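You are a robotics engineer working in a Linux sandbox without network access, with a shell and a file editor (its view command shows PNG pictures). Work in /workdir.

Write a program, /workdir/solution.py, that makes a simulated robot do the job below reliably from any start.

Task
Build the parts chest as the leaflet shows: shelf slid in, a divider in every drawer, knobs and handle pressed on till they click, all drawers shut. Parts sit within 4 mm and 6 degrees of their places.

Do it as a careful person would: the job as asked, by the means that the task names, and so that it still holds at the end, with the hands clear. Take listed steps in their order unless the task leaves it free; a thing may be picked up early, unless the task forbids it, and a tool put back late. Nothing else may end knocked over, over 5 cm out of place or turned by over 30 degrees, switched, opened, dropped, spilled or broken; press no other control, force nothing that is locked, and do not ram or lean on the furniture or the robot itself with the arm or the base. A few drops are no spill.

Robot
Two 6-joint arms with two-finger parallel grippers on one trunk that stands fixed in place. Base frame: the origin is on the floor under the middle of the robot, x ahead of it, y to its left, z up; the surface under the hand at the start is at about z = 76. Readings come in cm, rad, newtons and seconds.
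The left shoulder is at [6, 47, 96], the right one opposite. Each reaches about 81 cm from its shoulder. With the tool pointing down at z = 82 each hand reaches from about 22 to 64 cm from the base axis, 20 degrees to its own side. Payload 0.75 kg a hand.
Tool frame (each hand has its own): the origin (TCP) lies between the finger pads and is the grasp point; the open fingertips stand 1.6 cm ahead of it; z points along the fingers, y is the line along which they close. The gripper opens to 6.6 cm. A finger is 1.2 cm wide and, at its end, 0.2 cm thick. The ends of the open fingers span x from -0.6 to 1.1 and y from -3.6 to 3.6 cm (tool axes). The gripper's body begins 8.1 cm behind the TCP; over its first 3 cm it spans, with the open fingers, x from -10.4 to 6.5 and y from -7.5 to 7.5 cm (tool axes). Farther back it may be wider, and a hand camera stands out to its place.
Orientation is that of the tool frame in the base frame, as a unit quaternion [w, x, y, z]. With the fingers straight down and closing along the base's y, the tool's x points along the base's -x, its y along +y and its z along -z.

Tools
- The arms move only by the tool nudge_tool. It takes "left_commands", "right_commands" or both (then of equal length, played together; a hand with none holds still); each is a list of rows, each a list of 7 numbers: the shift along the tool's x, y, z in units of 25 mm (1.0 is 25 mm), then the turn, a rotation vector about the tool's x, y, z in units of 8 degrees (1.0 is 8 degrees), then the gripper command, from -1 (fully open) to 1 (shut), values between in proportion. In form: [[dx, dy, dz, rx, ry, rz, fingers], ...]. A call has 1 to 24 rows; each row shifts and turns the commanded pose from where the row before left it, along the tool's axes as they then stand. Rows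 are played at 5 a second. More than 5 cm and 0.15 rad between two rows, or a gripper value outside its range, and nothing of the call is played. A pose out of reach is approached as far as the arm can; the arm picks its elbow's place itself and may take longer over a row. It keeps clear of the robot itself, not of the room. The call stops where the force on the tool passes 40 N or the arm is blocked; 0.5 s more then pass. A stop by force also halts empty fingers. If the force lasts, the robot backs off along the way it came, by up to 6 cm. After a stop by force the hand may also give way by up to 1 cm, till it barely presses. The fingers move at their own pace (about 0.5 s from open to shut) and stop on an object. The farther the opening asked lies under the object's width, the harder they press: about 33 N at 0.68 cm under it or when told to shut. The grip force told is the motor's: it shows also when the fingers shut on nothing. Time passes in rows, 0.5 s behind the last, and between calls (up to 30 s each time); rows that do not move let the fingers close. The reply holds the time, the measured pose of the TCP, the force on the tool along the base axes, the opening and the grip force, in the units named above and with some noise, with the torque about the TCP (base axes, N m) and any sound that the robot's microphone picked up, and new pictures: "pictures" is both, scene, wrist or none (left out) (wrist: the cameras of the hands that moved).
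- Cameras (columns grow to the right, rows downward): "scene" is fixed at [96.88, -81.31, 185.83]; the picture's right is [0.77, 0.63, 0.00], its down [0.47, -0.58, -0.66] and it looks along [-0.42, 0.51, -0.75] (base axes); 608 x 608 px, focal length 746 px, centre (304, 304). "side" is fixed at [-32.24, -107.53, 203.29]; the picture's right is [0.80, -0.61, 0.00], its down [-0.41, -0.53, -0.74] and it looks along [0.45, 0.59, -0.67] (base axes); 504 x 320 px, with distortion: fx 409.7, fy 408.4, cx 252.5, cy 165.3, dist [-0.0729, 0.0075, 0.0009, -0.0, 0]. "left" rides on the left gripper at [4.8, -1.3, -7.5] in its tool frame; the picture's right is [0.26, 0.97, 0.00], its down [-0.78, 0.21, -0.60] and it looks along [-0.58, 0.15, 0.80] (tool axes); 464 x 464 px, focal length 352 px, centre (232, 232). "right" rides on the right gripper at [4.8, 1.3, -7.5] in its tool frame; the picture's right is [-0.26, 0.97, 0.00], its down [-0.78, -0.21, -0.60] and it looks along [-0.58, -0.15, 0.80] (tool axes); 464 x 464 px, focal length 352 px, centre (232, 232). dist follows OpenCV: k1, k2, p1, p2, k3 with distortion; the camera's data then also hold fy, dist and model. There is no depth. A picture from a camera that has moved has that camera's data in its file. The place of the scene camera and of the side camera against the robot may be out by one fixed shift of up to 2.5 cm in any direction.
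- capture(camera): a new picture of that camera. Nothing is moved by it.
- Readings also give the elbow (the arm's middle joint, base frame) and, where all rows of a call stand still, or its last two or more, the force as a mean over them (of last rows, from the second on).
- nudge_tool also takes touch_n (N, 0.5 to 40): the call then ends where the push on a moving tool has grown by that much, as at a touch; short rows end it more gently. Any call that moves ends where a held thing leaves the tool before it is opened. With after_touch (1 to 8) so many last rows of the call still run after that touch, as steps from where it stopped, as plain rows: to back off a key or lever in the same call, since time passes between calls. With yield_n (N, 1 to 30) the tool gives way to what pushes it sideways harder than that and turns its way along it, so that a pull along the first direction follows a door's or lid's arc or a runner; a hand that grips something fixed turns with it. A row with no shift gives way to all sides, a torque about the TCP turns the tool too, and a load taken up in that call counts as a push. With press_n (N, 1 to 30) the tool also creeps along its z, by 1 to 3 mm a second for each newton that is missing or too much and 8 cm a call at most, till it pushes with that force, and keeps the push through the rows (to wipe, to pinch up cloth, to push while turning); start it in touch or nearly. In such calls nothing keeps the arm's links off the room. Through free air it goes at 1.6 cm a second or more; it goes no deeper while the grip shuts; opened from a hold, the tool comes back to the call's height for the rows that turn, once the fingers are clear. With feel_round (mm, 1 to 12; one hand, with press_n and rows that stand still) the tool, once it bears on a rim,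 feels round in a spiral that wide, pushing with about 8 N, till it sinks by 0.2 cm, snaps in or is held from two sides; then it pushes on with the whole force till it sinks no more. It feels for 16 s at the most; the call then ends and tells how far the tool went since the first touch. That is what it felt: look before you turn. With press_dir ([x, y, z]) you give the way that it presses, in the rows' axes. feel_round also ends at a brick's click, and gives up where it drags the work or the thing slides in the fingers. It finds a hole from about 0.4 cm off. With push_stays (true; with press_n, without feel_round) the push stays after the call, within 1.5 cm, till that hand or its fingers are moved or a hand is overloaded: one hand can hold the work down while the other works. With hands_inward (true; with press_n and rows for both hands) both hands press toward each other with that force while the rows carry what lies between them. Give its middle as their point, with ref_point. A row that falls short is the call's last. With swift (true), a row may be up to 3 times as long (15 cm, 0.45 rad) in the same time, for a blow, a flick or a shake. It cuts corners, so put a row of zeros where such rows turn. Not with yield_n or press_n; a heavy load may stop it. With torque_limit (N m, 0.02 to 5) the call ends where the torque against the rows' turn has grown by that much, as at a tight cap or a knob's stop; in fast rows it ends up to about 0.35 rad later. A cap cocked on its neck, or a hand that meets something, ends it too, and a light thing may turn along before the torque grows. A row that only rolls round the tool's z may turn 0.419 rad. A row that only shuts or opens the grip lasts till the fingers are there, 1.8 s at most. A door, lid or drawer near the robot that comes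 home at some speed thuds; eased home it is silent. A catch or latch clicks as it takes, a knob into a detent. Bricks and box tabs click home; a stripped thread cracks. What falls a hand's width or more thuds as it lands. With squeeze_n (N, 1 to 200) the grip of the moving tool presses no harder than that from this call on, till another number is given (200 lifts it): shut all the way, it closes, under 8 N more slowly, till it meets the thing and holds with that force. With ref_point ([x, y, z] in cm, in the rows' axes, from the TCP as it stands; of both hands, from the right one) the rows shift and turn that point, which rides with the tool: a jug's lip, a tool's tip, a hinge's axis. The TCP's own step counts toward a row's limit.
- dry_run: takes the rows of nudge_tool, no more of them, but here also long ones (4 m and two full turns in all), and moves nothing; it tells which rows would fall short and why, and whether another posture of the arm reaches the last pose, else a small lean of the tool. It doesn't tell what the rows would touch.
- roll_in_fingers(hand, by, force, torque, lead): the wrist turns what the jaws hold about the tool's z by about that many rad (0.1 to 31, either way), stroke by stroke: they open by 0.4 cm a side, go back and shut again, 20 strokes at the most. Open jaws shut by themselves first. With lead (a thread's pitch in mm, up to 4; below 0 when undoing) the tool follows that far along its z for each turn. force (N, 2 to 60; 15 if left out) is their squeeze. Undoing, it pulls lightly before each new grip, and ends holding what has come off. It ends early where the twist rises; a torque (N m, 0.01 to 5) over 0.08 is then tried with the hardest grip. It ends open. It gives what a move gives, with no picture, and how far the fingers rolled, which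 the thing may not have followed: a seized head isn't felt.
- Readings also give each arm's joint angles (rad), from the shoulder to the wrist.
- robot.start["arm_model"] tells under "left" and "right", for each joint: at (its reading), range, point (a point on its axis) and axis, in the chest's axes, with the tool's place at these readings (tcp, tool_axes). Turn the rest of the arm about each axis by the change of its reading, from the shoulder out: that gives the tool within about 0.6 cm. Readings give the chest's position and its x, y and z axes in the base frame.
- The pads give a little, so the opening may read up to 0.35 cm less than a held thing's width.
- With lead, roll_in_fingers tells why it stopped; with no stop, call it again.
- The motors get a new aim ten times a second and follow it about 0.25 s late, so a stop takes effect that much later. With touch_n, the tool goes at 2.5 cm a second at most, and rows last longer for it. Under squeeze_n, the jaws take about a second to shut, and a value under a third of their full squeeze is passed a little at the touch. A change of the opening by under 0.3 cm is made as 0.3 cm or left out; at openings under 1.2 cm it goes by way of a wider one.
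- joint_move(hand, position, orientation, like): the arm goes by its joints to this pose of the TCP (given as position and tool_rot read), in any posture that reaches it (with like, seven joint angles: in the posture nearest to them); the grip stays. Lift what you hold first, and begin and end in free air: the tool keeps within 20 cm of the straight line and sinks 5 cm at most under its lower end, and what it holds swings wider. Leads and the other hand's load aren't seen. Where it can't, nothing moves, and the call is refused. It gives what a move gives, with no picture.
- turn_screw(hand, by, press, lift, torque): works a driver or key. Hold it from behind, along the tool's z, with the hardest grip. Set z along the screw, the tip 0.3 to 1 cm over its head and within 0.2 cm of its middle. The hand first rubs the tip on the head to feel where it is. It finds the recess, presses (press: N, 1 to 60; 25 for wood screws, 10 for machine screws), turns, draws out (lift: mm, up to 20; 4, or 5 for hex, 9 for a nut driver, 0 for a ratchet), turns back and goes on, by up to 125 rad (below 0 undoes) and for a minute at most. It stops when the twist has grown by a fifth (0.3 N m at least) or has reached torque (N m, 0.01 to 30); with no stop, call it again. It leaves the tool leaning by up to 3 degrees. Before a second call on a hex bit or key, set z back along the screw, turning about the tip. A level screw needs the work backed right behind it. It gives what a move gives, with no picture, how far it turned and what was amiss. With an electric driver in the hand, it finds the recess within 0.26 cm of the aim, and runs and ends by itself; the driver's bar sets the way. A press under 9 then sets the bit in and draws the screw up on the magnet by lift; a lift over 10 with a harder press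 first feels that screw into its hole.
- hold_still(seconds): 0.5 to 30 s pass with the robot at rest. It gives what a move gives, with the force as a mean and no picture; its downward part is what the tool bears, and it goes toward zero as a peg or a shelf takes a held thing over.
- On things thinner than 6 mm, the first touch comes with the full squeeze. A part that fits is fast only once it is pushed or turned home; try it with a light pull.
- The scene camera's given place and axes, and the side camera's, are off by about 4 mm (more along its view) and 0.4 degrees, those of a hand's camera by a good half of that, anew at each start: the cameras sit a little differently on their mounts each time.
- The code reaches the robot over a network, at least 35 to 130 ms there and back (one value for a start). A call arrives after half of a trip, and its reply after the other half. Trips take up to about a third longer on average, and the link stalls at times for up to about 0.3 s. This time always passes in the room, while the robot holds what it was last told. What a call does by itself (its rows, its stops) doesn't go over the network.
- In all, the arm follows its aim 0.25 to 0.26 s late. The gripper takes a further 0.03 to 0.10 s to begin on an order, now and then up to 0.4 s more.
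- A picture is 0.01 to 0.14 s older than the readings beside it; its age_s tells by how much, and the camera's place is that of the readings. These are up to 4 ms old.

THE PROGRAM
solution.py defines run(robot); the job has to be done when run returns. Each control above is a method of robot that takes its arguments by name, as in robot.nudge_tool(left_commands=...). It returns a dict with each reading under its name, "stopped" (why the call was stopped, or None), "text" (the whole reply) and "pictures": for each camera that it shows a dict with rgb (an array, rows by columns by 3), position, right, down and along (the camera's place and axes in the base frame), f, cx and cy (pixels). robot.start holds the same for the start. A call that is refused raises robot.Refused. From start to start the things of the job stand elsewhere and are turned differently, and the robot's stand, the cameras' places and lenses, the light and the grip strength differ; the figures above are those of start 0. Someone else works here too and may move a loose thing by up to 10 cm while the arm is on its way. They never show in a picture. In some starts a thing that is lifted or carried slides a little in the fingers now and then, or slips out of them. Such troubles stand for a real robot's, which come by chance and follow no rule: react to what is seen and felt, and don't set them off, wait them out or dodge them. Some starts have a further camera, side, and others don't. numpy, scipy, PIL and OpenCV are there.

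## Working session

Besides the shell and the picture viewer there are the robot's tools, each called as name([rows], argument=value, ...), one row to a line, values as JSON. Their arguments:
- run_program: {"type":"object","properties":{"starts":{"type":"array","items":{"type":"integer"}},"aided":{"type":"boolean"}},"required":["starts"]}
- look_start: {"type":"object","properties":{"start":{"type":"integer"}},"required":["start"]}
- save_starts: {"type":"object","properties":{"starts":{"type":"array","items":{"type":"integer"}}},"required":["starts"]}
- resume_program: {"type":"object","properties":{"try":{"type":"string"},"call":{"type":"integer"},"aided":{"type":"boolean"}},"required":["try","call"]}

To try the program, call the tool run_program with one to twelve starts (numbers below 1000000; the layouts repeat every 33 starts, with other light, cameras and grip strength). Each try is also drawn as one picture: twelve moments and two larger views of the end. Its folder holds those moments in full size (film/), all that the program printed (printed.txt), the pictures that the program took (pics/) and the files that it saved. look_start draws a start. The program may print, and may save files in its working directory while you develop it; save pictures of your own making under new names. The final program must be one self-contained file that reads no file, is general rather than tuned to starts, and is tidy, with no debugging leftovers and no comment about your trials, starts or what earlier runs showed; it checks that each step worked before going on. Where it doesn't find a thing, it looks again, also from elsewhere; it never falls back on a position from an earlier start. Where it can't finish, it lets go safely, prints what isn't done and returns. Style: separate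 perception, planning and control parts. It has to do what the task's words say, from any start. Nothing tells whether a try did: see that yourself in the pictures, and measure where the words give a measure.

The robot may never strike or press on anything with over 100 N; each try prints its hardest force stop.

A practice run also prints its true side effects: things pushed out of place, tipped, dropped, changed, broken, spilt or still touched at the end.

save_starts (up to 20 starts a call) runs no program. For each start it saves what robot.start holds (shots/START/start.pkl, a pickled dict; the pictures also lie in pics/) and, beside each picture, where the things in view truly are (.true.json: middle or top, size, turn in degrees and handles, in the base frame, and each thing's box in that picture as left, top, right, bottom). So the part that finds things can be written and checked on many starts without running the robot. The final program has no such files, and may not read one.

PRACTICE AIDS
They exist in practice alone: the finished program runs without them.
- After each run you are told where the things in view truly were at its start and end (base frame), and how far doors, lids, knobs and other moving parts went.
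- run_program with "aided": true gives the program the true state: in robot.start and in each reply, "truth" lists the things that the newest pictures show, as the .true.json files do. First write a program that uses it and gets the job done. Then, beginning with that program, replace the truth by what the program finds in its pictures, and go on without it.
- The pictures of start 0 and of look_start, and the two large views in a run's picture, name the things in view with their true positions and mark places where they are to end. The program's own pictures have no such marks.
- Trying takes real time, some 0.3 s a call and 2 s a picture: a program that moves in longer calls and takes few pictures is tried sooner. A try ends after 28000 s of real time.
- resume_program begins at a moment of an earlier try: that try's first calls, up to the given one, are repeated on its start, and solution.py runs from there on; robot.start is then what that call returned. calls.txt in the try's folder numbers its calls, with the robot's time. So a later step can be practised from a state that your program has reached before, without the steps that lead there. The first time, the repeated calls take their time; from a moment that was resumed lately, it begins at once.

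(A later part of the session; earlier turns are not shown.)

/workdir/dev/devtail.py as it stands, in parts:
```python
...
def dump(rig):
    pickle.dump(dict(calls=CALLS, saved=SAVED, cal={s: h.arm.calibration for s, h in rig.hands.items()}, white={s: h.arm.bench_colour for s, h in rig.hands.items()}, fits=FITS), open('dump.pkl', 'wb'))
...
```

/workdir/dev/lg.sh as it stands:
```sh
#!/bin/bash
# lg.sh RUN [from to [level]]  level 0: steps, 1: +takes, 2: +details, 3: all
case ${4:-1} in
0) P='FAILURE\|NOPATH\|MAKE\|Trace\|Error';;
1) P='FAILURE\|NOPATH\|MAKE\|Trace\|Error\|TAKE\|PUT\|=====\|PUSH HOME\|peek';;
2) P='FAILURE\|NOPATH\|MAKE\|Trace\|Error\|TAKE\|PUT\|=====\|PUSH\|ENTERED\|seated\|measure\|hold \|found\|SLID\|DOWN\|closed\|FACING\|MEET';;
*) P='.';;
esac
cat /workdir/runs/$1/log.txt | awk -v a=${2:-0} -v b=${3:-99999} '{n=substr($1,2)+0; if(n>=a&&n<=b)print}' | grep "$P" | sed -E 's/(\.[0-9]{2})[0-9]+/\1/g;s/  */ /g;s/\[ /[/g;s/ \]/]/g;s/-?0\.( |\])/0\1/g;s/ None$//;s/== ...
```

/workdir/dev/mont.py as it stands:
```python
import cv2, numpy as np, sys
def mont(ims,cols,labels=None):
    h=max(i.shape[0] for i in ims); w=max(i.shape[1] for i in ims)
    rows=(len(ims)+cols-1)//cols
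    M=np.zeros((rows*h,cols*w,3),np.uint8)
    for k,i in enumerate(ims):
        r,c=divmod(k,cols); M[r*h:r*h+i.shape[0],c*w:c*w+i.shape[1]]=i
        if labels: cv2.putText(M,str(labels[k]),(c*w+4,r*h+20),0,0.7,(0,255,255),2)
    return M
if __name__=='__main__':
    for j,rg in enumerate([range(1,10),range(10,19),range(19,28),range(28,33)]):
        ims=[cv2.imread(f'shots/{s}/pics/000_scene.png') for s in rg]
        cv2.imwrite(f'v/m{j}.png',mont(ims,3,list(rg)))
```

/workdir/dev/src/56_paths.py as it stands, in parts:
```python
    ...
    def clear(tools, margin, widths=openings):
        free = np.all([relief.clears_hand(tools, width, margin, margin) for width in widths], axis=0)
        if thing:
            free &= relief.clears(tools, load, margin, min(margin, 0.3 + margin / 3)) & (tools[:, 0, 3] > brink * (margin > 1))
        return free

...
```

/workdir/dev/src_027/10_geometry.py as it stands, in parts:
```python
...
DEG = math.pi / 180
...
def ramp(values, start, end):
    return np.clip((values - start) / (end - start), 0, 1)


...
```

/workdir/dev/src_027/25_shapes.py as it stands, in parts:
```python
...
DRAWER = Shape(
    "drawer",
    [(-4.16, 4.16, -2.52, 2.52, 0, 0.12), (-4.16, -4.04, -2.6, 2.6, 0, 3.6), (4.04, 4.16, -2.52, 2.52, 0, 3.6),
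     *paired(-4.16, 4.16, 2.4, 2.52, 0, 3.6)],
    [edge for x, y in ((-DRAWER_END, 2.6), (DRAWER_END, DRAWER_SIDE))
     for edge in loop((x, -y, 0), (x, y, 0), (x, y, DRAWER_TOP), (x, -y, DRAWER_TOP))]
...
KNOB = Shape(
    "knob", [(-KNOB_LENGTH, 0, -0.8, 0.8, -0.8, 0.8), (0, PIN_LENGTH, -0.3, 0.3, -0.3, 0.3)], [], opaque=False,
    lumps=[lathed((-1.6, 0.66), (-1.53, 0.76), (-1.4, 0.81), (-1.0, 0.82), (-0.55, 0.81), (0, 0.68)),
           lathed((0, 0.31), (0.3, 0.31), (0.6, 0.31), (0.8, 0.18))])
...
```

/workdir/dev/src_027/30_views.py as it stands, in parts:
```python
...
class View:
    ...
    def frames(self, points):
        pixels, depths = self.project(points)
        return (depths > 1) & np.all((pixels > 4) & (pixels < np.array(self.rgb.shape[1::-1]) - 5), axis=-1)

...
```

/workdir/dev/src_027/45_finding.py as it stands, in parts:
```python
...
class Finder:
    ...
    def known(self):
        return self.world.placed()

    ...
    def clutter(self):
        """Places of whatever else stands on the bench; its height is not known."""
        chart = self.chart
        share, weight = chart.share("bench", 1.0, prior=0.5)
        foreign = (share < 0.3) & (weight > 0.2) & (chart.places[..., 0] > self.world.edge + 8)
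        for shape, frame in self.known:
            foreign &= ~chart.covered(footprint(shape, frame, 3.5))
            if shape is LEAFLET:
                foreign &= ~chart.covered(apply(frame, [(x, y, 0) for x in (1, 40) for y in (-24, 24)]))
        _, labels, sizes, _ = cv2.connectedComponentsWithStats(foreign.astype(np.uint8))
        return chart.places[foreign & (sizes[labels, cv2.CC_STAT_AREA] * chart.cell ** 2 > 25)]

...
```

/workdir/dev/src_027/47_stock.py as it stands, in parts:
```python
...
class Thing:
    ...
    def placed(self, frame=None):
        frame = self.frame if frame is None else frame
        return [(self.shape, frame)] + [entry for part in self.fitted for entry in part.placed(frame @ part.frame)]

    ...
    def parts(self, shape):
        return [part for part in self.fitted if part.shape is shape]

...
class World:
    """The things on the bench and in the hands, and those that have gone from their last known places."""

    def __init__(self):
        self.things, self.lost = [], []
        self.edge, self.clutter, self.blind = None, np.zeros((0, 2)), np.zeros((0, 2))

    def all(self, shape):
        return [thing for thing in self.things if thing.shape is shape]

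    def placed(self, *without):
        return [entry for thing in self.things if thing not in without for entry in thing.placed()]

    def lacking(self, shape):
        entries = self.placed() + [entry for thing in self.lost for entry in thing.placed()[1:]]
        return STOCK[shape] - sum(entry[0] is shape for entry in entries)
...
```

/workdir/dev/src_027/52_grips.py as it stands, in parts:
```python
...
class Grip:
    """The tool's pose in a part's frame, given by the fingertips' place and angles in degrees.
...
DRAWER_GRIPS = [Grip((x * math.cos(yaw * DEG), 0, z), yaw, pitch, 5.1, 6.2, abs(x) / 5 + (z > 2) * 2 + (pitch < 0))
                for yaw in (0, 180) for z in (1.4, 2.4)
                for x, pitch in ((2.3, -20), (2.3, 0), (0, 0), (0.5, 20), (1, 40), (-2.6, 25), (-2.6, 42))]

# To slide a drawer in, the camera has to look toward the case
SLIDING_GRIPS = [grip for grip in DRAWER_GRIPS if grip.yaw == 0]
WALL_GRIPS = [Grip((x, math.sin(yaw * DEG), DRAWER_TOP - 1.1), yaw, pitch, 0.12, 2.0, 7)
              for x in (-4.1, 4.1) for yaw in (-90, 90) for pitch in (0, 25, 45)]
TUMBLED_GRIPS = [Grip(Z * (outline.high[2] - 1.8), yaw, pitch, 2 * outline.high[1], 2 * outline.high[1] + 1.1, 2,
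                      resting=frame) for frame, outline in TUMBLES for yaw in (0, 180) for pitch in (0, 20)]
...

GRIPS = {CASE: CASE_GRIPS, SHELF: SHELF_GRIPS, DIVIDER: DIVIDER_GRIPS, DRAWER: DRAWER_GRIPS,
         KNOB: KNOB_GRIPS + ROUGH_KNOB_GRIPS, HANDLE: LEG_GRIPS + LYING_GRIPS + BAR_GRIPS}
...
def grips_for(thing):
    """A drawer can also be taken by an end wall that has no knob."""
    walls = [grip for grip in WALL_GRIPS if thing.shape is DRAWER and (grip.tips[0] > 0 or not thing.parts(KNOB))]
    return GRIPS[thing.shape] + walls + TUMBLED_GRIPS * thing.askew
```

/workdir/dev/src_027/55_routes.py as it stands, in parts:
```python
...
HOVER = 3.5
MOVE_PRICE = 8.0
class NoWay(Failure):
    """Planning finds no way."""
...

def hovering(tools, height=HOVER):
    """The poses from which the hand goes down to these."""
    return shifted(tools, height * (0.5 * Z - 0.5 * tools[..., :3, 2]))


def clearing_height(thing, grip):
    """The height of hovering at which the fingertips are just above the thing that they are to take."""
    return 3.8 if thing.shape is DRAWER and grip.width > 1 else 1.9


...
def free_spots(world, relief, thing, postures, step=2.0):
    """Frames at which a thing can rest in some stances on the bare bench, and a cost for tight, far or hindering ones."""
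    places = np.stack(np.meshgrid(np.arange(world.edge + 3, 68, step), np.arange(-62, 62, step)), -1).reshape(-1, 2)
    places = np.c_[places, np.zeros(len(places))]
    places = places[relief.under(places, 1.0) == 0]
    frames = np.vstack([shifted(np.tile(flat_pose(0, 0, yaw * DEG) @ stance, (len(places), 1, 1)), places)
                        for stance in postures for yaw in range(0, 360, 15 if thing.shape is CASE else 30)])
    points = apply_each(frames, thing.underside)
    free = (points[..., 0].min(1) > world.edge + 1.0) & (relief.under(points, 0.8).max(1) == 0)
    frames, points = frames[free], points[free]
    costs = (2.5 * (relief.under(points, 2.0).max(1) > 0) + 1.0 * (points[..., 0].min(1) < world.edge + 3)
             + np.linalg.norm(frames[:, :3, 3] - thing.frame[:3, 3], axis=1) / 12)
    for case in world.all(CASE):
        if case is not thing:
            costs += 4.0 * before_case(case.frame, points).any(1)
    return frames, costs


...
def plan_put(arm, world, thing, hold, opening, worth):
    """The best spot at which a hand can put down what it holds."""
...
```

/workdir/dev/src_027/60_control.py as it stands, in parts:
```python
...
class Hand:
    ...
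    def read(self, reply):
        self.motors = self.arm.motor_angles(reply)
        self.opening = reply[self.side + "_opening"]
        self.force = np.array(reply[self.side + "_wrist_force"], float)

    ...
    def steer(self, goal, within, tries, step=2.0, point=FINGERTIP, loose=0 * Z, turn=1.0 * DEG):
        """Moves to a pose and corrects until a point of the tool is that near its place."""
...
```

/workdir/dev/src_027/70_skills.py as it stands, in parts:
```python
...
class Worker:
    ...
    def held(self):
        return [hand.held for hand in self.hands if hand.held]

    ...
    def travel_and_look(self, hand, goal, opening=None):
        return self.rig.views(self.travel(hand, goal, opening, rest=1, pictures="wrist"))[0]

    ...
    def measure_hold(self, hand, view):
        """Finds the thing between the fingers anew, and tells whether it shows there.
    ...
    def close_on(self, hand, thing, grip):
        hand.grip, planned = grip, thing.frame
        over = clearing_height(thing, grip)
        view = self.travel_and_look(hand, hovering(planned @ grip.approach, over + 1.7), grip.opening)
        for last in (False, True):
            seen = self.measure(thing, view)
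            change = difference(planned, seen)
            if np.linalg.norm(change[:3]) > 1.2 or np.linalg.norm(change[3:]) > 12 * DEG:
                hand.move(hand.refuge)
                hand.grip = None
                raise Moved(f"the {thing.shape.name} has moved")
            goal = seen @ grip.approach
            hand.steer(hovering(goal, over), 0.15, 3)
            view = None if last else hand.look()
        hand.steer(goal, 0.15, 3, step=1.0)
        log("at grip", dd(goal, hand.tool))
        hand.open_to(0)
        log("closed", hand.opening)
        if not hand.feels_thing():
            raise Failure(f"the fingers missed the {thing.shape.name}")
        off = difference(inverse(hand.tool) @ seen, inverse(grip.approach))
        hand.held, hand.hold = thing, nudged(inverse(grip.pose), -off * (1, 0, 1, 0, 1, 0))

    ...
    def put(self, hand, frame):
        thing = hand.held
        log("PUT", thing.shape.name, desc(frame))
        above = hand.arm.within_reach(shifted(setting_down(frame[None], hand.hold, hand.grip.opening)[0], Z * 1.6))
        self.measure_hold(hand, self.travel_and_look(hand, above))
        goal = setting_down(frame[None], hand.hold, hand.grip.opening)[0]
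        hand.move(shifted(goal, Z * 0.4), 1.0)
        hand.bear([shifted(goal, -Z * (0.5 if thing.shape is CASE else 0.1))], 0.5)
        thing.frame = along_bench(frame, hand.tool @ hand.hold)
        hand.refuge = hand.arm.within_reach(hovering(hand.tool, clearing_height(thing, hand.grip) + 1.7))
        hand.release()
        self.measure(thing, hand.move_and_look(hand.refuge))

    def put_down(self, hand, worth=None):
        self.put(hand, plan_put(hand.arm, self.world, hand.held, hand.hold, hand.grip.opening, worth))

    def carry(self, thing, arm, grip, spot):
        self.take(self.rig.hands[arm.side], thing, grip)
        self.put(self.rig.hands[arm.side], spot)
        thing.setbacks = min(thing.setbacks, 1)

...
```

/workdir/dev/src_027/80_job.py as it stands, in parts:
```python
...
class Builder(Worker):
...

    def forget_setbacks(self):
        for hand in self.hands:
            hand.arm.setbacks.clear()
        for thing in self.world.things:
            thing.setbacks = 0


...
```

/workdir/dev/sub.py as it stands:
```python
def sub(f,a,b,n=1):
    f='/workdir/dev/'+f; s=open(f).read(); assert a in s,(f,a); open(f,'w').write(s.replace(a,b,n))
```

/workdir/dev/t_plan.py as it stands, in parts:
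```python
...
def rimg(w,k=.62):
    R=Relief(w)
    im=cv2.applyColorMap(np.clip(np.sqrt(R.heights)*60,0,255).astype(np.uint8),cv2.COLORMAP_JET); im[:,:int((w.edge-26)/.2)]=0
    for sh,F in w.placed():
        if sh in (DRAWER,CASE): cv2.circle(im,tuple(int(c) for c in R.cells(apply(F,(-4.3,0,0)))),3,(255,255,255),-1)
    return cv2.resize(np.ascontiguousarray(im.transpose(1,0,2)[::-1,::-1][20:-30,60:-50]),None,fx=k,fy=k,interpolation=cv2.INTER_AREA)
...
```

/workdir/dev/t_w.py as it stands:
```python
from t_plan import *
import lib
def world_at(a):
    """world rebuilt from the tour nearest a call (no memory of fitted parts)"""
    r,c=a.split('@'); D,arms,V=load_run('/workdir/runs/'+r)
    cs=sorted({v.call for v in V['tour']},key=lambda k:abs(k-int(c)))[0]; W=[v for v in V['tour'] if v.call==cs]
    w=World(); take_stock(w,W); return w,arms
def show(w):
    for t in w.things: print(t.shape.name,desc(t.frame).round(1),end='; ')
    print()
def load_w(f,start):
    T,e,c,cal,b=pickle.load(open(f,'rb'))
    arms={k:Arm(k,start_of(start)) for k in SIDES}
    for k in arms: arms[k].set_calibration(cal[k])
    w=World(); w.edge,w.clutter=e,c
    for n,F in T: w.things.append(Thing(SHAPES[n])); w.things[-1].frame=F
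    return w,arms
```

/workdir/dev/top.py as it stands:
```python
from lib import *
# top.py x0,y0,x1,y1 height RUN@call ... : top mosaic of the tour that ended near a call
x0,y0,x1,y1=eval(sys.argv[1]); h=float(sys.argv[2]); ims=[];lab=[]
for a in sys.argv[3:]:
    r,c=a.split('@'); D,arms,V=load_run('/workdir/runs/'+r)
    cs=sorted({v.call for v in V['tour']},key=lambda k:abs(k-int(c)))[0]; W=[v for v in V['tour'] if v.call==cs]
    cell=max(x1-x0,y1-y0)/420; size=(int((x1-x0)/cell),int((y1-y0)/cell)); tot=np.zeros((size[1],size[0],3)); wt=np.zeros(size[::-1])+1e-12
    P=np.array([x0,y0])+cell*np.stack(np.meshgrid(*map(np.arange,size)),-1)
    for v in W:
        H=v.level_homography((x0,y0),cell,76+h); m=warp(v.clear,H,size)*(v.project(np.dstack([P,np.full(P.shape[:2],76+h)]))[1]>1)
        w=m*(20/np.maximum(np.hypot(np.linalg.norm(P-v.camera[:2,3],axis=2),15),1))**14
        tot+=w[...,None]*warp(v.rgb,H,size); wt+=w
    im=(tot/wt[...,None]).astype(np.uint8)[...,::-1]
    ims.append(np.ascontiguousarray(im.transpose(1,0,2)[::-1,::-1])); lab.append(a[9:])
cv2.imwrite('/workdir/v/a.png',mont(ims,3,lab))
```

```bash
cd /workdir/dev; cat > /tmp/ed.py <<'E'
from sub import sub
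sub('52','''# To slide a drawer in,''','''SPARE_GRIPS = [Grip((x * math.cos(yaw * DEG), 0, 1.4), yaw, pitch, 5.1, 6.2, 3)
               for yaw in (0, 180) for x, pitch in ((-2.6, 13), (-1.2, 22), (0.5, 30), (2, 35))]

# To slide a drawer in,''')
sub('52','''    """A drawer can also be taken by an end wall that has no knob."""
    walls = [grip for grip in WALL_GRIPS if thing.shape is DRAWER and (grip.tips[0] > 0 or not thing.parts(KNOB))]
    return GRIPS[thing.shape] + walls + TUMBLED_GRIPS * thing.askew''','''    """A drawer can also be taken by an end wall that has no knob."""
    walls = [grip for grip in WALL_GRIPS if thing.shape is DRAWER and (grip.tips[0] > 0 or not thing.parts(KNOB))]
    return GRIPS[thing.shape] + walls + TUMBLED_GRIPS * thing.askew''')
sub('52','DRAWER: DRAWER_GRIPS,','DRAWER: DRAWER_GRIPS + SPARE_GRIPS,')
sub('55','''def hovering(tools, height=HOVER):''','''def hovering(tools, height=HOVER, up=Z):''')
sub('55','''height * (0.5 * Z - 0.5 * tools[..., :3, 2]))''','''height * (0.5 * up - 0.5 * tools[..., :3, 2]))''')
sub('70','''        over = clearing_height(thing, grip)
        view = self.travel_and_look(hand, hovering(planned @ grip.approach, over + 1.7), grip.opening)''','''        over, up = clearing_height(thing, grip), planned[:3, 2] if grip in WALL_GRIPS else Z
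        view = self.travel_and_look(hand, hovering(planned @ grip.approach, over + 1.7, up), grip.opening)''')
sub('70','hand.steer(hovering(goal, over), 0.15, 3)','hand.steer(hovering(goal, over, up), 0.15, 3)')
E
cat sub.py; PYTHONPATH=. python3 /tmp/ed.py; W=200 ./lg.sh 027_start137 480 560 1; W=200 ./lg.sh 027_start137 960 1060 2 | head -50
```

```text
def sub(f,a,b,n=1):
    f='/workdir/dev/'+f; s=open(f).read(); assert a in s,(f,a); open(f,'w').write(s.replace(a,b,n))
503 = fitting a divider cpu45 w628
503 TAKE drawer left [0 0 1.4] 0 0 0.0 [41.17 8.29 75.97 -28.49 0.08]
517 PUT drawer [43.2 56. 76. 90 0]
526 TAKE drawer left [-4.1 -1. 2.5] -90 0 0.0 [62.05 30.86 76. -2.69 0]
526 NOPATH left False p[43. 57. 85.] z[0 0 -1.] q[0.3 0.3 1.9 0 0.9 -1.3] clear[1.4] gap78
526 NOPATH p[58. 30 84.] z[0 0 -1.] q[-0.3 0.8 1. 0 1.3 1.3] clear[1.4] gap56
526 FAILURE no clear path for the left hand fit_divider>shift>carry>take>close_on>travel_and_look>travel>go>plan_path>plan_path cpu51 w657
557 = fitting a divider cpu54 w707
557 TAKE drawer left [-4.1 -1. 2.5] -90 0 0.0 [62.04 30.88 76. -2.37 0]
973 ENTERED 0.23 of 0.6 [-0.09 0]
987 ENTERED -0.03 of 0.6 [-0.05 -0.08]
999 ENTERED 0.49 of 0.6 [-0.02 0.02]
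1000 PUSH 7 [41.89 3.32 84.77] [-5.8 -15.5 1.8] []
1001 PUSH 13 [41.88 3.43 84.79] [-6.8 -21.1 1.4] []
1002 PUSH 16.5 [41.93 3.47 84.84] [-5.6 -19.1 2.8] ['heard: snap']
1003 PUSH 0 [41.88 3.51 84.79] [-0.4 -1.1 0] []
1006 PUT drawer [57.2 24. 76. -120 0]
1010 hold drawer [0.02 0.01 -0.05 0.55 -0.08 0.17] 0.85 81 1
1014 measure drawer [57.01 23.93 76.03 -120.05 0.14] [0.14 -0.06 0.03 -0.02 -0.14 -0.11] 0.9 100
1014 = fitting a knob cpu76 w1189
1014 TAKE drawer left [0 0 1.4] 0 0 0.0 [40.83 7.78 75.98 -28.27 0.09]
1015 measure drawer [41.12 7.67 76.08 -28.7 0.08] [0.3 0.03 0.11 0.05 0 -0.43] 0.81 95
1020 measure drawer [41.13 7.65 76.07 -28.67 0.1] [0.02 -0.01 0.1 0.07 -0.01 0.03] 0.85 84
1025 closed 5.09
1028 hold drawer [-0.01 -0.07 0.02 -1.15 0.1 0.23] 0.77 88 1
1028 PUT drawer [51.2 60 76. 120 0]
1028 NOPATH left True p[41. 8. 81.] z[0 0 -1.] q[-0.8 0.8 1.2 0 1.2 -0.3] clear[1.4] gap36
1028 NOPATH p[51. 60 81.] z[0 0 -1.] q[0.3 0.6 1.5 0 1. -1.8] clear[1.4] gap79
1028 FAILURE no clear path for the left hand fit_knob>shift>carry>put>travel_and_look>travel>go>plan_path>plan_path cpu80 w1203
1030 PUT drawer [49.2 58. 76. 90 0]
1030 NOPATH left True p[42. 8. 81.] z[0 0 -1.] q[-0.8 0.8 1.2 0 1.2 -0.3] clear[1.4] gap36
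1030 NOPATH p[49. 58. 81.] z[0 0 -1.] q[0.3 0.6 1.6 0 1. -1.3] clear[1.4] gap78
1030 FAILURE no clear path for the left hand regroup>put_down>put>travel_and_look>travel>go>plan_path>plan_path cpu82 w1209
1032 PUT drawer [49.2 58. 76. 90 0]
1032 NOPATH left True p[42. 7. 81.] z[0 0 -1.] q[-0.8 0.8 1.2 0 1.2 -0.3] clear[1.4] gap36
1032 NOPATH p[49. 58. 81.] z[0 0 -1.] q[0.3 0.6 1.6 0 1. -1.3] clear[1.4] gap78
1032 FAILURE no clear path for the left hand regroup>put_down>put>travel_and_look>travel>go>plan_path>plan_path cpu85 w1214
1034 PUT drawer [49.2 58. 76. 90 0]
1034 NOPATH left True p[41. 8. 81.] z[0 0 -1.] q[-0.8 0.8 1.2 0 1.2 -0.3] clear[1.4] gap36
1034 NOPATH p[49. 58. 81.] z[0 0 -1.] q[0.3 0.6 1.6 0 1. -1.3] clear[1.4] gap78
1034 FAILURE no clear path for the left hand regroup>put_down>put>travel_and_look>travel>go>plan_path>plan_path cpu87 w1220
1036 PUT drawer [49.2 58. 76. 90 0]
1036 NOPATH left True p[41. 8. 81.] z[0 0 -1.] q[-0.8 0.8 1.2 0 1.2 -0.3] clear[1.4] gap36
1036 NOPATH p[49. 58. 81.] z[0 0 -1.] q[0.3 0.6 1.6 0 1. -1.3] clear[1.4] gap78
1036 FAILURE no clear path for the left hand regroup>put_down>put>travel_and_look>travel>go>plan_path>plan_path cpu90 w1226
1038 PUT drawer [49.2 58. 76. 90 0]
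1038 NOPATH left True p[42. 7. 81.] z[0 0 -1.] q[-0.8 0.8 1.2 0 1.2 -0.3] clear[1.4] gap36
1038 NOPATH p[49. 58. 81.] z[0 0 -1.] q[0.3 0.6 1.6 0 1. -1.3] clear[1.4] gap78
1038 FAILURE no clear path for the left hand regroup>put_down>put>travel_and_look>travel>go>plan_path>plan_path cpu93 w1232
1040 PUT drawer [49.2 58. 76. 90 0]
1040 NOPATH left True p[42. 7. 81.] z[0 0 -1.] q[-0.8 0.8 1.2 0 1.2 -0.3] clear[1.4] gap36
1040 NOPATH p[49. 58. 81.] z[0 0 -1.] q[0.3 0.6 1.6 0 1. -1.3] clear[1.4] gap78
1040 FAILURE no clear path for the left hand regroup>put_down>put>travel_and_look>travel>go>plan_path>plan_path cpu96 w1238
1042 PUT drawer [49.2 58. 76. 90 0]
1042 NOPATH left True p[42. 7. 81.] z[0 0 -1.] q[-0.8 0.8 1.2 0 1.2 -0.3] clear[1.4] gap36
1042 NOPATH p[49. 58. 81.] z[0 0 -1.] q[0.3 0.6 1.6 0 1. -1.3] clear[1.4] gap78Traceback (most recent call last):
  File "/tmp/ed.py", line 2, in <module>
    sub('52','''# To slide a drawer in,''','''SPARE_GRIPS = [Grip((x * math.cos(yaw * DEG), 0, 1.4), yaw, pitch, 5.1, 6.2, 3)
    ~~~^^^^^^^^^^^^^^^^^^^^^^^^^^^^^^^^^^^^^^^^^^^^^^^^^^^^^^^^^^^^^^^^^^^^^^^^^^^^^^^^^^^^^^^^^^^^^^^^^^^^^^^^^^^^^^^^^^^^^^
                   for yaw in (0, 180) for x, pitch in ((-2.6, 13), (-1.2, 22), (0.5, 30), (2, 35))]
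                   ^^^^^^^^^^^^^^^^^^^^^^^^^^^^^^^^^^^^^^^^^^^^^^^^^^^^^^^^^^^^^^^^^^^^^^^^^^^^^^^^^
    
    
    # To slide a drawer in,''')
    ^^^^^^^^^^^^^^^^^^^^^^^^^^^
  File "/workdir/dev/sub.py", line 2, in sub
    f='/workdir/dev/'+f; s=open(f).read(); assert a in s,(f,a); open(f,'w').write(s.replace(a,b,n))
                           ~~~~^^^
FileNotFoundError: [Errno 2] No such file or directory: '/workdir/dev/52'
```

```bash
cd /workdir/dev; cat > sub.py <<'E'
import glob
def sub(f,a,b,n=1):
    f=glob.glob(f'/workdir/dev/src/{f}*')[0] if f.isdigit() else '/workdir/dev/'+f
    s=open(f).read(); assert a in s,(f,a); open(f,'w').write(s.replace(a,b,n))
E
PYTHONPATH=. python3 /tmp/ed.py; python3 - <<'E'
from t_w import *
import lib
lib.log=lambda *a:None
w0,arms=world_at('027_start137@0')
w,arms=world_at('027_start137@557')
pickle.dump(([(s.name,T) for s,T in w.placed()],w.edge,w.clutter,{k:a.calibration for k,a in arms.items()},w.blind),open('/tmp/w137.pkl','wb'))
cv2.imwrite('../v/b.png',mont([rimg(w0),rimg(w)],2))
E
python3 top.py 30,-10,82,70 1 027_start137@557; python3 -c "
import cv2,numpy as np
a=cv2.imread('../v/a.png')[:,:420];b=cv2.imread('../v/b.png');h=max(a.shape[0],b.shape[0])
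p=lambda i:np.pad(i,((0,h-i.shape[0]),(0,0),(0,0)))
cv2.imwrite('../v/a.png',np.hstack([p(a),p(b)]))"
```

```text
(no output)
```

View /workdir/v/a.png

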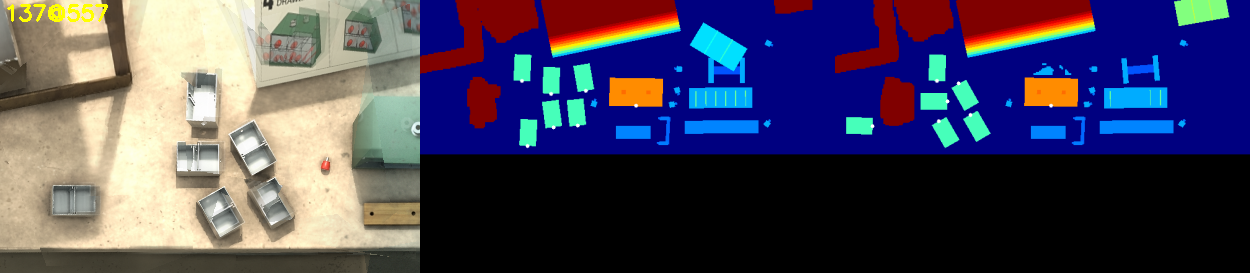

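```bash
cd /workdir/dev; sed -n 1,125p src/30*
```

```text
# ---------------------------------------------------------------------------
# Perception: pictures and self-calibration
# ---------------------------------------------------------------------------


STUFFS = ("bench", "steel", "wood", "red", "green")


class View:
    """One picture of a hand's camera; its place and colours follow that arm's calibration."""

    def __init__(self, picture, arm, motors, opening):
        self.rgb = picture["rgb"]
        self.focal = picture["f"]
        self.centre = np.array([picture["cx"], picture["cy"]]) - 0.5
        self.arm, self.motors, self.opening = arm, motors, opening
        self.update()

    def update(self):
        self.tool = self.arm.forward(self.motors + self.arm.offsets)
        self.camera = self.tool @ self.arm.mount

    def tones(self):
        """Lightness, warmth and greenness on a log scale, in which a change counts alike in light and shade."""
        balanced = cv2.transform(self.rgb.astype(np.float32), np.c_[np.diag(1 / self.arm.bench_colour), [16] * 3])
        logs = cv2.log(cv2.GaussianBlur(balanced, (0, 0), 0.7))
        return cv2.transform(logs, np.array([[1 / 3, 1 / 3, 1 / 3], [1.5, 0, -1.5], [-1, 2, -1]]))

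    def stuffs(self):
        """For each stuff, how much each pixel looks like it, from 0 to 255."""
        light, warm, green = cv2.split(cv2.blur(self.tones, (3, 3)))
        leafy = ramp(green, 0.09, 0.17) * ramp(warm, 0.1, -0.05)
        layers = (ramp(np.abs(warm), 0.17, 0.1) * ramp(np.abs(green), 0.07, 0.04) * ramp(light, 3.7, 4.1),
                  ramp(warm, -0.1, -0.3) * (1 - leafy), ramp(warm, 0.2, 0.4) * ramp(green, -0.12, -0.02),
                  ramp(green, -0.15, -0.35), leafy)
        return {name: (255 * layer).astype(np.uint8) for name, layer in zip(STUFFS, layers)}

    def clear(self):
        """The pixels that the hand's own fingers leave free."""
        mask = np.ones(self.rgb.shape[:2], np.uint8)
        for side, index in itertools.product((1, -1), range(len(FINGER) - 1)):
            corners = np.vstack([finger_corners(FINGER[index + k], self.opening, side) for k in (0, 1)])
            pixels, depths = self.project(apply(self.tool, corners))
            hull = cv2.convexHull(np.clip(pixels[depths > 0.2], -9000, 9000).astype(np.int32))
            cv2.fillConvexPoly(mask, hull, 0)
        return cv2.erode(mask, np.ones((9, 9), np.uint8), borderValue=0)

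    def sample(self, image, points):
        cells = np.clip(self.project(points)[0] + 0.5, 0, np.array(image.shape[1::-1]) - 1).astype(int)
        return image[cells[..., 1], cells[..., 0]]

    def frames(self, points):
        pixels, depths = self.project(points)
        return (depths > 1) & np.all((pixels > 4) & (pixels < np.array(self.rgb.shape[1::-1]) - 5), axis=-1)

    def shows(self, points):
        return self.frames(points) & (self.sample(self.clear, points) > 0)

    def shows_in_hand(self, points):
        """Which points lie between the fingers with neither finger before them."""
        local, eye = apply(inverse(self.tool), points), self.arm.mount[:3, 3]
        x, y, z = (local + np.linspace(0.01, 0.6, 25)[:, None, None] * (eye - local)).T
        low, high, inner, _ = (np.interp(-z, -FINGER[:, 0], column) for column in FINGER.T[1:])
        blocked = (z < 1.7) & (x > low - 0.1) & (x < high + 0.1) & (np.abs(y) > self.opening / 2 + inner - 0.02)
        between = (np.abs(local[:, 1]) < self.opening / 2 + 0.3) & (np.abs(local[:, 2]) < 5)
        return self.frames(points) & between & ~blocked.any(1)

    def project(self, points):
        """Pixels and depths of points in the base frame."""
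        local = (np.asarray(points, float) - self.camera[:3, 3]) @ self.camera[:3, :3]
        depth = local[..., 2]
        return local[..., :2] / np.maximum(depth, 1e-3)[..., None] * self.focal + self.centre, depth

    def rays(self, pixels):
        flat = (np.asarray(pixels, float) - self.centre) / self.focal
        return flat @ self.camera[:3, :2].T + self.camera[:3, 2]

    def on_level(self, pixels, z):
        rays = self.rays(pixels)
        return self.camera[:3, 3] + rays * ((z - self.camera[2, 3]) / np.minimum(rays[..., 2:], -1e-3))

    def level_homography(self, corner, cell, z):
        """From the cells of a level grid (columns along x, rows along y) to pixels."""
        lens = np.array([[self.focal, 0, self.centre[0]], [0, self.focal, self.centre[1]], [0, 0, 1]])
        origin = np.array([corner[0], corner[1], z]) - self.camera[:3, 3]
        return lens @ self.camera[:3, :3].T @ np.c_[X * cell, Y * cell, origin]


def warp(image, homography, size):
    return cv2.warpPerspective(image, homography, size, flags=cv2.INTER_LINEAR | cv2.WARP_INVERSE_MAP)


def bench_colour(views):
    """The bench's colour in one camera's pictures: the commonest among the bright pixels."""
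    pixels = np.vstack([view.rgb[::6, ::6][view.clear[::6, ::6] > 0] for view in views]).astype(float)
    logs = np.log(pixels[(pixels.mean(1) > 90) & (pixels.max(1) < 250)] + 1)
    logs -= logs.mean(1, keepdims=True)
    colour = np.median(logs, axis=0)
    for _ in range(5):
        colour = logs[np.linalg.norm(logs - colour, axis=1) < 0.05].mean(0)
    return np.exp(colour)


def bench_features(view, cell=0.1, size=520):
    """Pixels, places and descriptors of the specks on the bench, found in a view from straight above."""
    middle = view.on_level(view.centre, TABLE_Z)[:2]
    corner = middle - cell * size / 2
    corner[0] = max(corner[0], 35.0)
    homography = view.level_homography(corner, cell, TABLE_Z)
    grey = cv2.cvtColor(view.rgb, cv2.COLOR_RGB2GRAY)
    top = warp(grey, homography, (size, size))
    mask = cv2.erode((top > 0.4 * np.percentile(grey, 80)).astype(np.uint8), np.ones((9, 9), np.uint8))
    keys, descriptors = cv2.SIFT_create(900, contrastThreshold=0.008).detectAndCompute(top, mask)
    if descriptors is None:
        return np.zeros((0, 2)), np.zeros((0, 2)), np.zeros((0, 128), np.float32)
    cells = np.array([key.pt for key in keys]) - 0.25
    places = corner + cells * cell
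    near = np.linalg.norm(places - view.camera[:2, 3], axis=1) < 1.7 * (view.camera[2, 3] - TABLE_Z)
    return cv2.perspectiveTransform(cells[None], homography)[0][near], places[near], descriptors[near]


def match_features(first, second, reach=7.0):
```

```bash
cd /workdir/dev; cat > /tmp/ed.py <<'E'
from sub import sub
sub('30','''STUFFS = ("bench", "steel", "wood", "red", "green")''','''STUFFS = ("bench", "steel", "wood", "red", "green", "glare")''')
sub('30','''                  ramp(green, -0.15, -0.35), leafy)''','''                  ramp(green, -0.15, -0.35), leafy, ramp(cv2.blur(self.rgb, (3, 3)).max(2), 238, 250))''')
sub('45','''        """Places of whatever else stands on the bench; its height is not known."""
        chart = self.chart
        share, weight = chart.share("bench", 1.0, prior=0.5)
        foreign = (share < 0.3) &''','''        """Places of whatever else stands on the bench; its height is not known. In a glare the bench has no colour."""
        chart = self.chart
        share, weight = chart.share("bench", 1.0, prior=0.5)
        foreign = (share + chart.share("glare", 0.0)[0] < 0.3) &''')
E
PYTHONPATH=. python3 /tmp/ed.py; grep -n "def ramp" -A4 src/10*; cat > t_clut.py <<'E'
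from t_w import *
import lib
lib.log=lambda *a:None
ims=[];lab=[]
for d in sys.argv[1:]:
    w,arms=world_at(os.path.basename(d)+'@0'); ims.append(rimg(w,.5)); lab.append(d.split('start')[-1])
cv2.imwrite('../v/a.png',mont(ims,4,lab))
E
time python3 t_clut.py ../runs/027_start* ../runs/025_start*
```

```text
113:def ramp(values, start, end):
114-    return np.clip((values - start) / (end - start), 0, 1)
115-
116-
117-def unit(vector):
real	1m21.156s
user	1m20.470s
sys	0m0.429s
```

View /workdir/v/a.png

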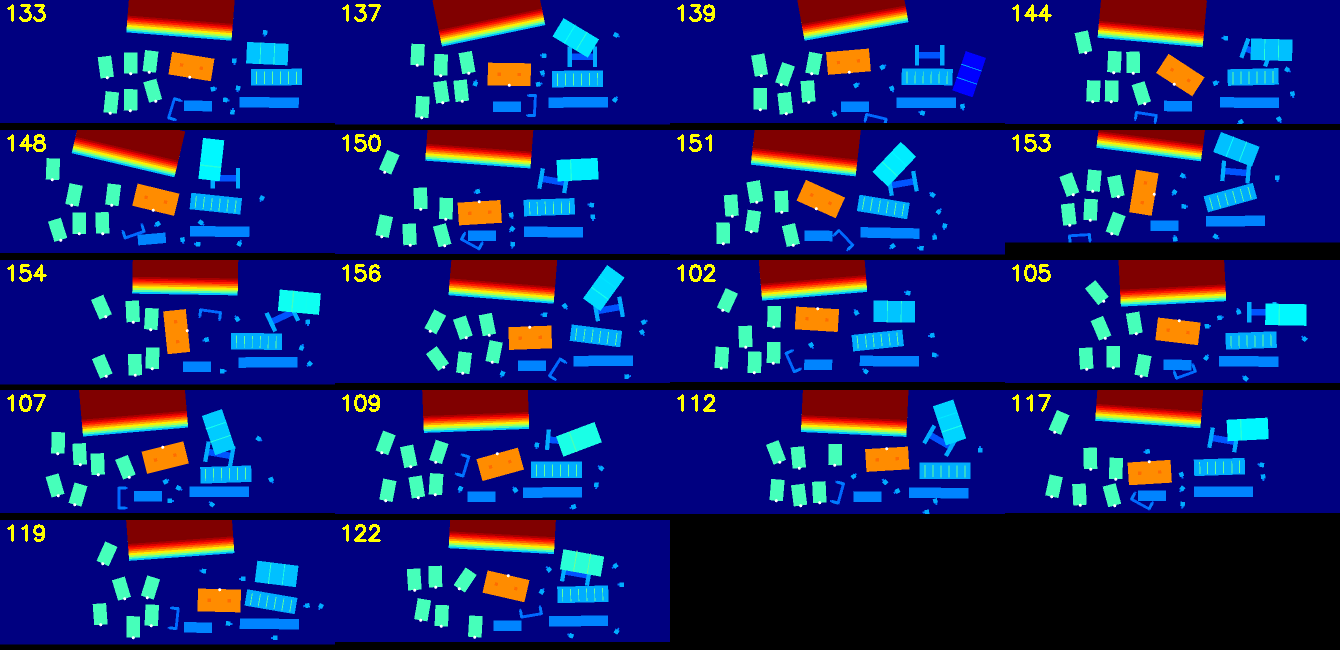

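```bash
cd /workdir/dev; sed -i 's/.max(2), 238, 250))/.max(2), 238.0, 250.0))/' src/30*; time python3 t_clut.py ../runs/027_start* ../runs/025_start*
```

```text
real	1m32.736s
user	1m31.456s
sys	0m0.496s
```

View /workdir/v/a.png

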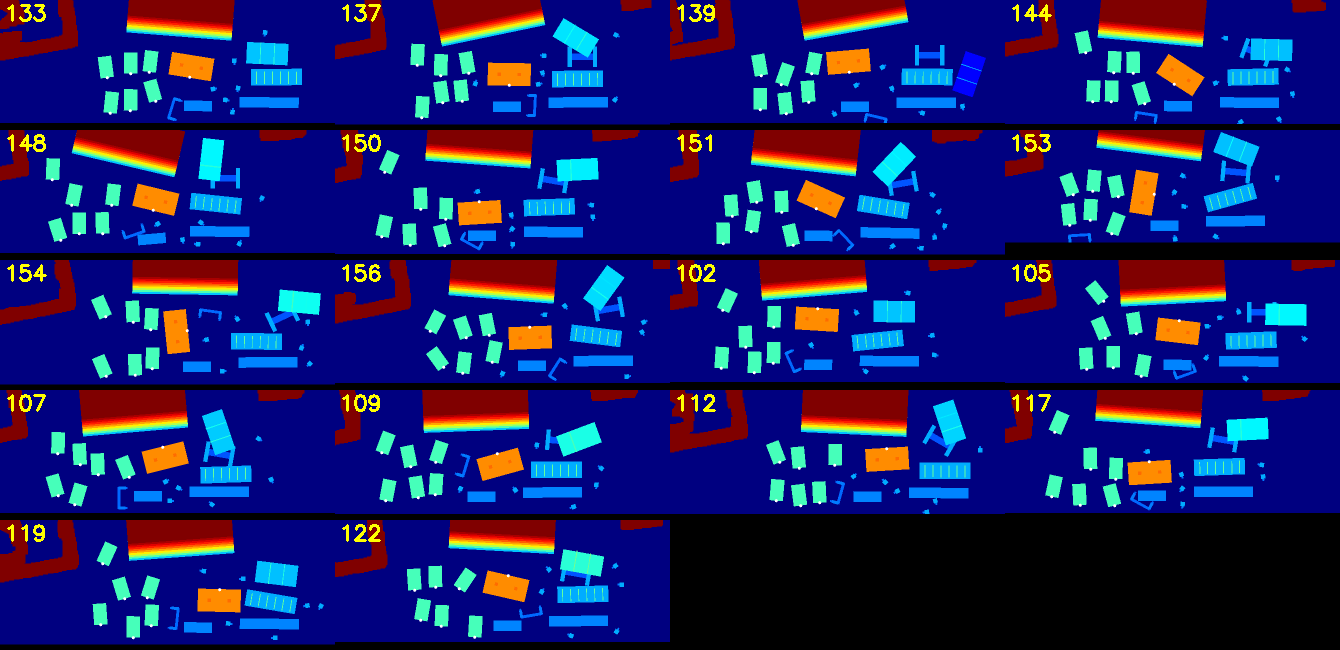

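```bash
cd /workdir/dev; cat > /tmp/ed.py <<'E'
from sub import sub
sub('47','''    """The things on the bench and in the hands, and those that have gone from their last known places."""

    def __init__(self):
        self.things, self.lost = [], []''','''    """The things on the bench and in the hands, and those that have gone from their last known places.

    Shunned are the frames to which no path has been found in the present step.
    """

    def __init__(self):
        self.things, self.lost, self.shunned = [], [], []''')
sub('55','''             + np.linalg.norm(frames[:, :3, 3] - thing.frame[:3, 3], axis=1) / 12)
''','''             + np.linalg.norm(frames[:, :3, 3] - thing.frame[:3, 3], axis=1) * (1 + 2 * len(world.shunned)) / 12)
    for frame in world.shunned:
        costs += 2 * MOVE_PRICE * (np.linalg.norm(frames[:, :2, 3] - frame[:2, 3], axis=1) < 5)
''')
sub('70','''        self.measure_hold(hand, self.travel_and_look(hand, above))
        goal''','''        try:
            self.measure_hold(hand, self.travel_and_look(hand, above))
        except NoWay:
            self.world.shunned.append(frame)
            raise
        goal''')
sub('70','''    def put_down(self, hand, worth=None):
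        self.put(hand, plan_put(hand.arm, self.world, hand.held, hand.hold, hand.grip.opening, worth))
''','''    def put_down(self, hand, worth=None):
        for _ in range(5):
            spot = plan_put(hand.arm, self.world, hand.held, hand.hold, hand.grip.opening, worth)
            with contextlib.suppress(NoWay):
                return self.put(hand, spot)
        raise NoWay(f"no clear path to put down the {hand.held.shape.name}")
''')
sub('80','''    def forget_setbacks(self):
''','''    def forget_setbacks(self):
        self.world.shunned.clear()
''')
E
PYTHONPATH=. python3 /tmp/ed.py;  W=200 ./lg.sh 027_start148 0 200 1; W=200 ./lg.sh 027_start148 530 550 1;  W=200 ./lg.sh 027_start148 1290 1460 1 | head -50
```

```text
22 = fitting a shelf cpu9 w68
22 TAKE case left [0 4. 10.19] 315.0 35 0.0 [56.01 1.57 76. -13.71 0]
39 PUT case [55.9 0 76. 15. 0]
47 TAKE shelf right [-2.7 2.79 1.] 0 25 -31 [72.05 -20.63 77.22 83.54 7.99]
87 FAILURE the right hand cannot reach [49.7 1.6 84.3] fit_shelf>slide_in>move>bear>rows_along>joints_for cpu16 w134
89 PUT shelf [47.9 -46. 76. 60 0]
121 = fitting a shelf cpu18 w199
121 TAKE shelf right [-2.7 -2.79 0.59] 0 40 0 [48. -45.94 76. 60.1 0.58]
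187 = pushing a shelf home cpu25 w290
187 PUSH HOME shelf right 0 36 0.0 0.83
195 PUSH HOME shelf right 0 36 0.0 0.86
196 = fitting a divider cpu26 w298
196 TAKE drawer left [-2.6 0 2.4] 0 42 0.0 [46.78 23.02 76. 1.58 0]
544 = fitting a divider cpu48 w637
544 TAKE drawer left [-2.6 0 2.4] 0 42 0.0 [45.97 -5.3 76.02 2.05 0.15]
544 NOPATH right False p[46. -6. 83.] z[0 0.3 -1.] q[0.7 0.8 1.1 0.2 1.1 -1.] clear[0] gap5
544 NOPATH p[30 -38. 104.] z[0 0 -1.] q[0.4 -0.3 2. 0 1.5 0.1] clear[1.4] gap24
544 FAILURE no clear path for the right hand fit_divider>store_drawers>shift>carry>take>close_on>travel_and_look>travel>park>go>plan_path>plan_path cpu74 w666
1309 PUT drawer [39.9 56. 76. 90 0]
1317 = fitting a drawer cpu138 w1531
1317 TAKE case right [0 -4. 10.19] 45.0 35 0.0 [55.68 -0.24 75.92 8.11 0.15]
1331 PUT case [55.9 -2. 76. -30 0]
1340 TAKE case right [0 -4. 10.19] 90.0 35 0.0 [55.24 -1.51 76. -16.01 0]
1354 PUT case [55.9 -2. 76. -30 0]
1362 PUSH HOME shelf left 0 36 0.0 0.77
1364 = fitting a drawer cpu145 w1587
1364 TAKE drawer left [-2.6 0 1.4] 0 25 0.0 [42.24 44.12 76. 90.13 0]
1397 = pushing a drawer home cpu149 w1626
1397 PUSH HOME drawer left 0 36 0.0 1.57
1405 PUSH HOME drawer left 0 36 0.0 1.56
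1406 = fitting a drawer cpu149 w1633
1406 FAILURE no way to bring the case where it is needed fit_drawer>make_room_at>make_room>plan_room cpu150 w1634
1431 = fitting a drawer cpu152 w1677
1431 FAILURE no way to bring the case where it is needed fit_drawer>make_room_at>make_room>plan_room cpu152 w1678
1455 = fitting a drawer cpu154 w1719
1455 FAILURE no way to bring the case where it is needed fit_drawer>make_room_at>make_room>plan_room cpu154 w1719
```

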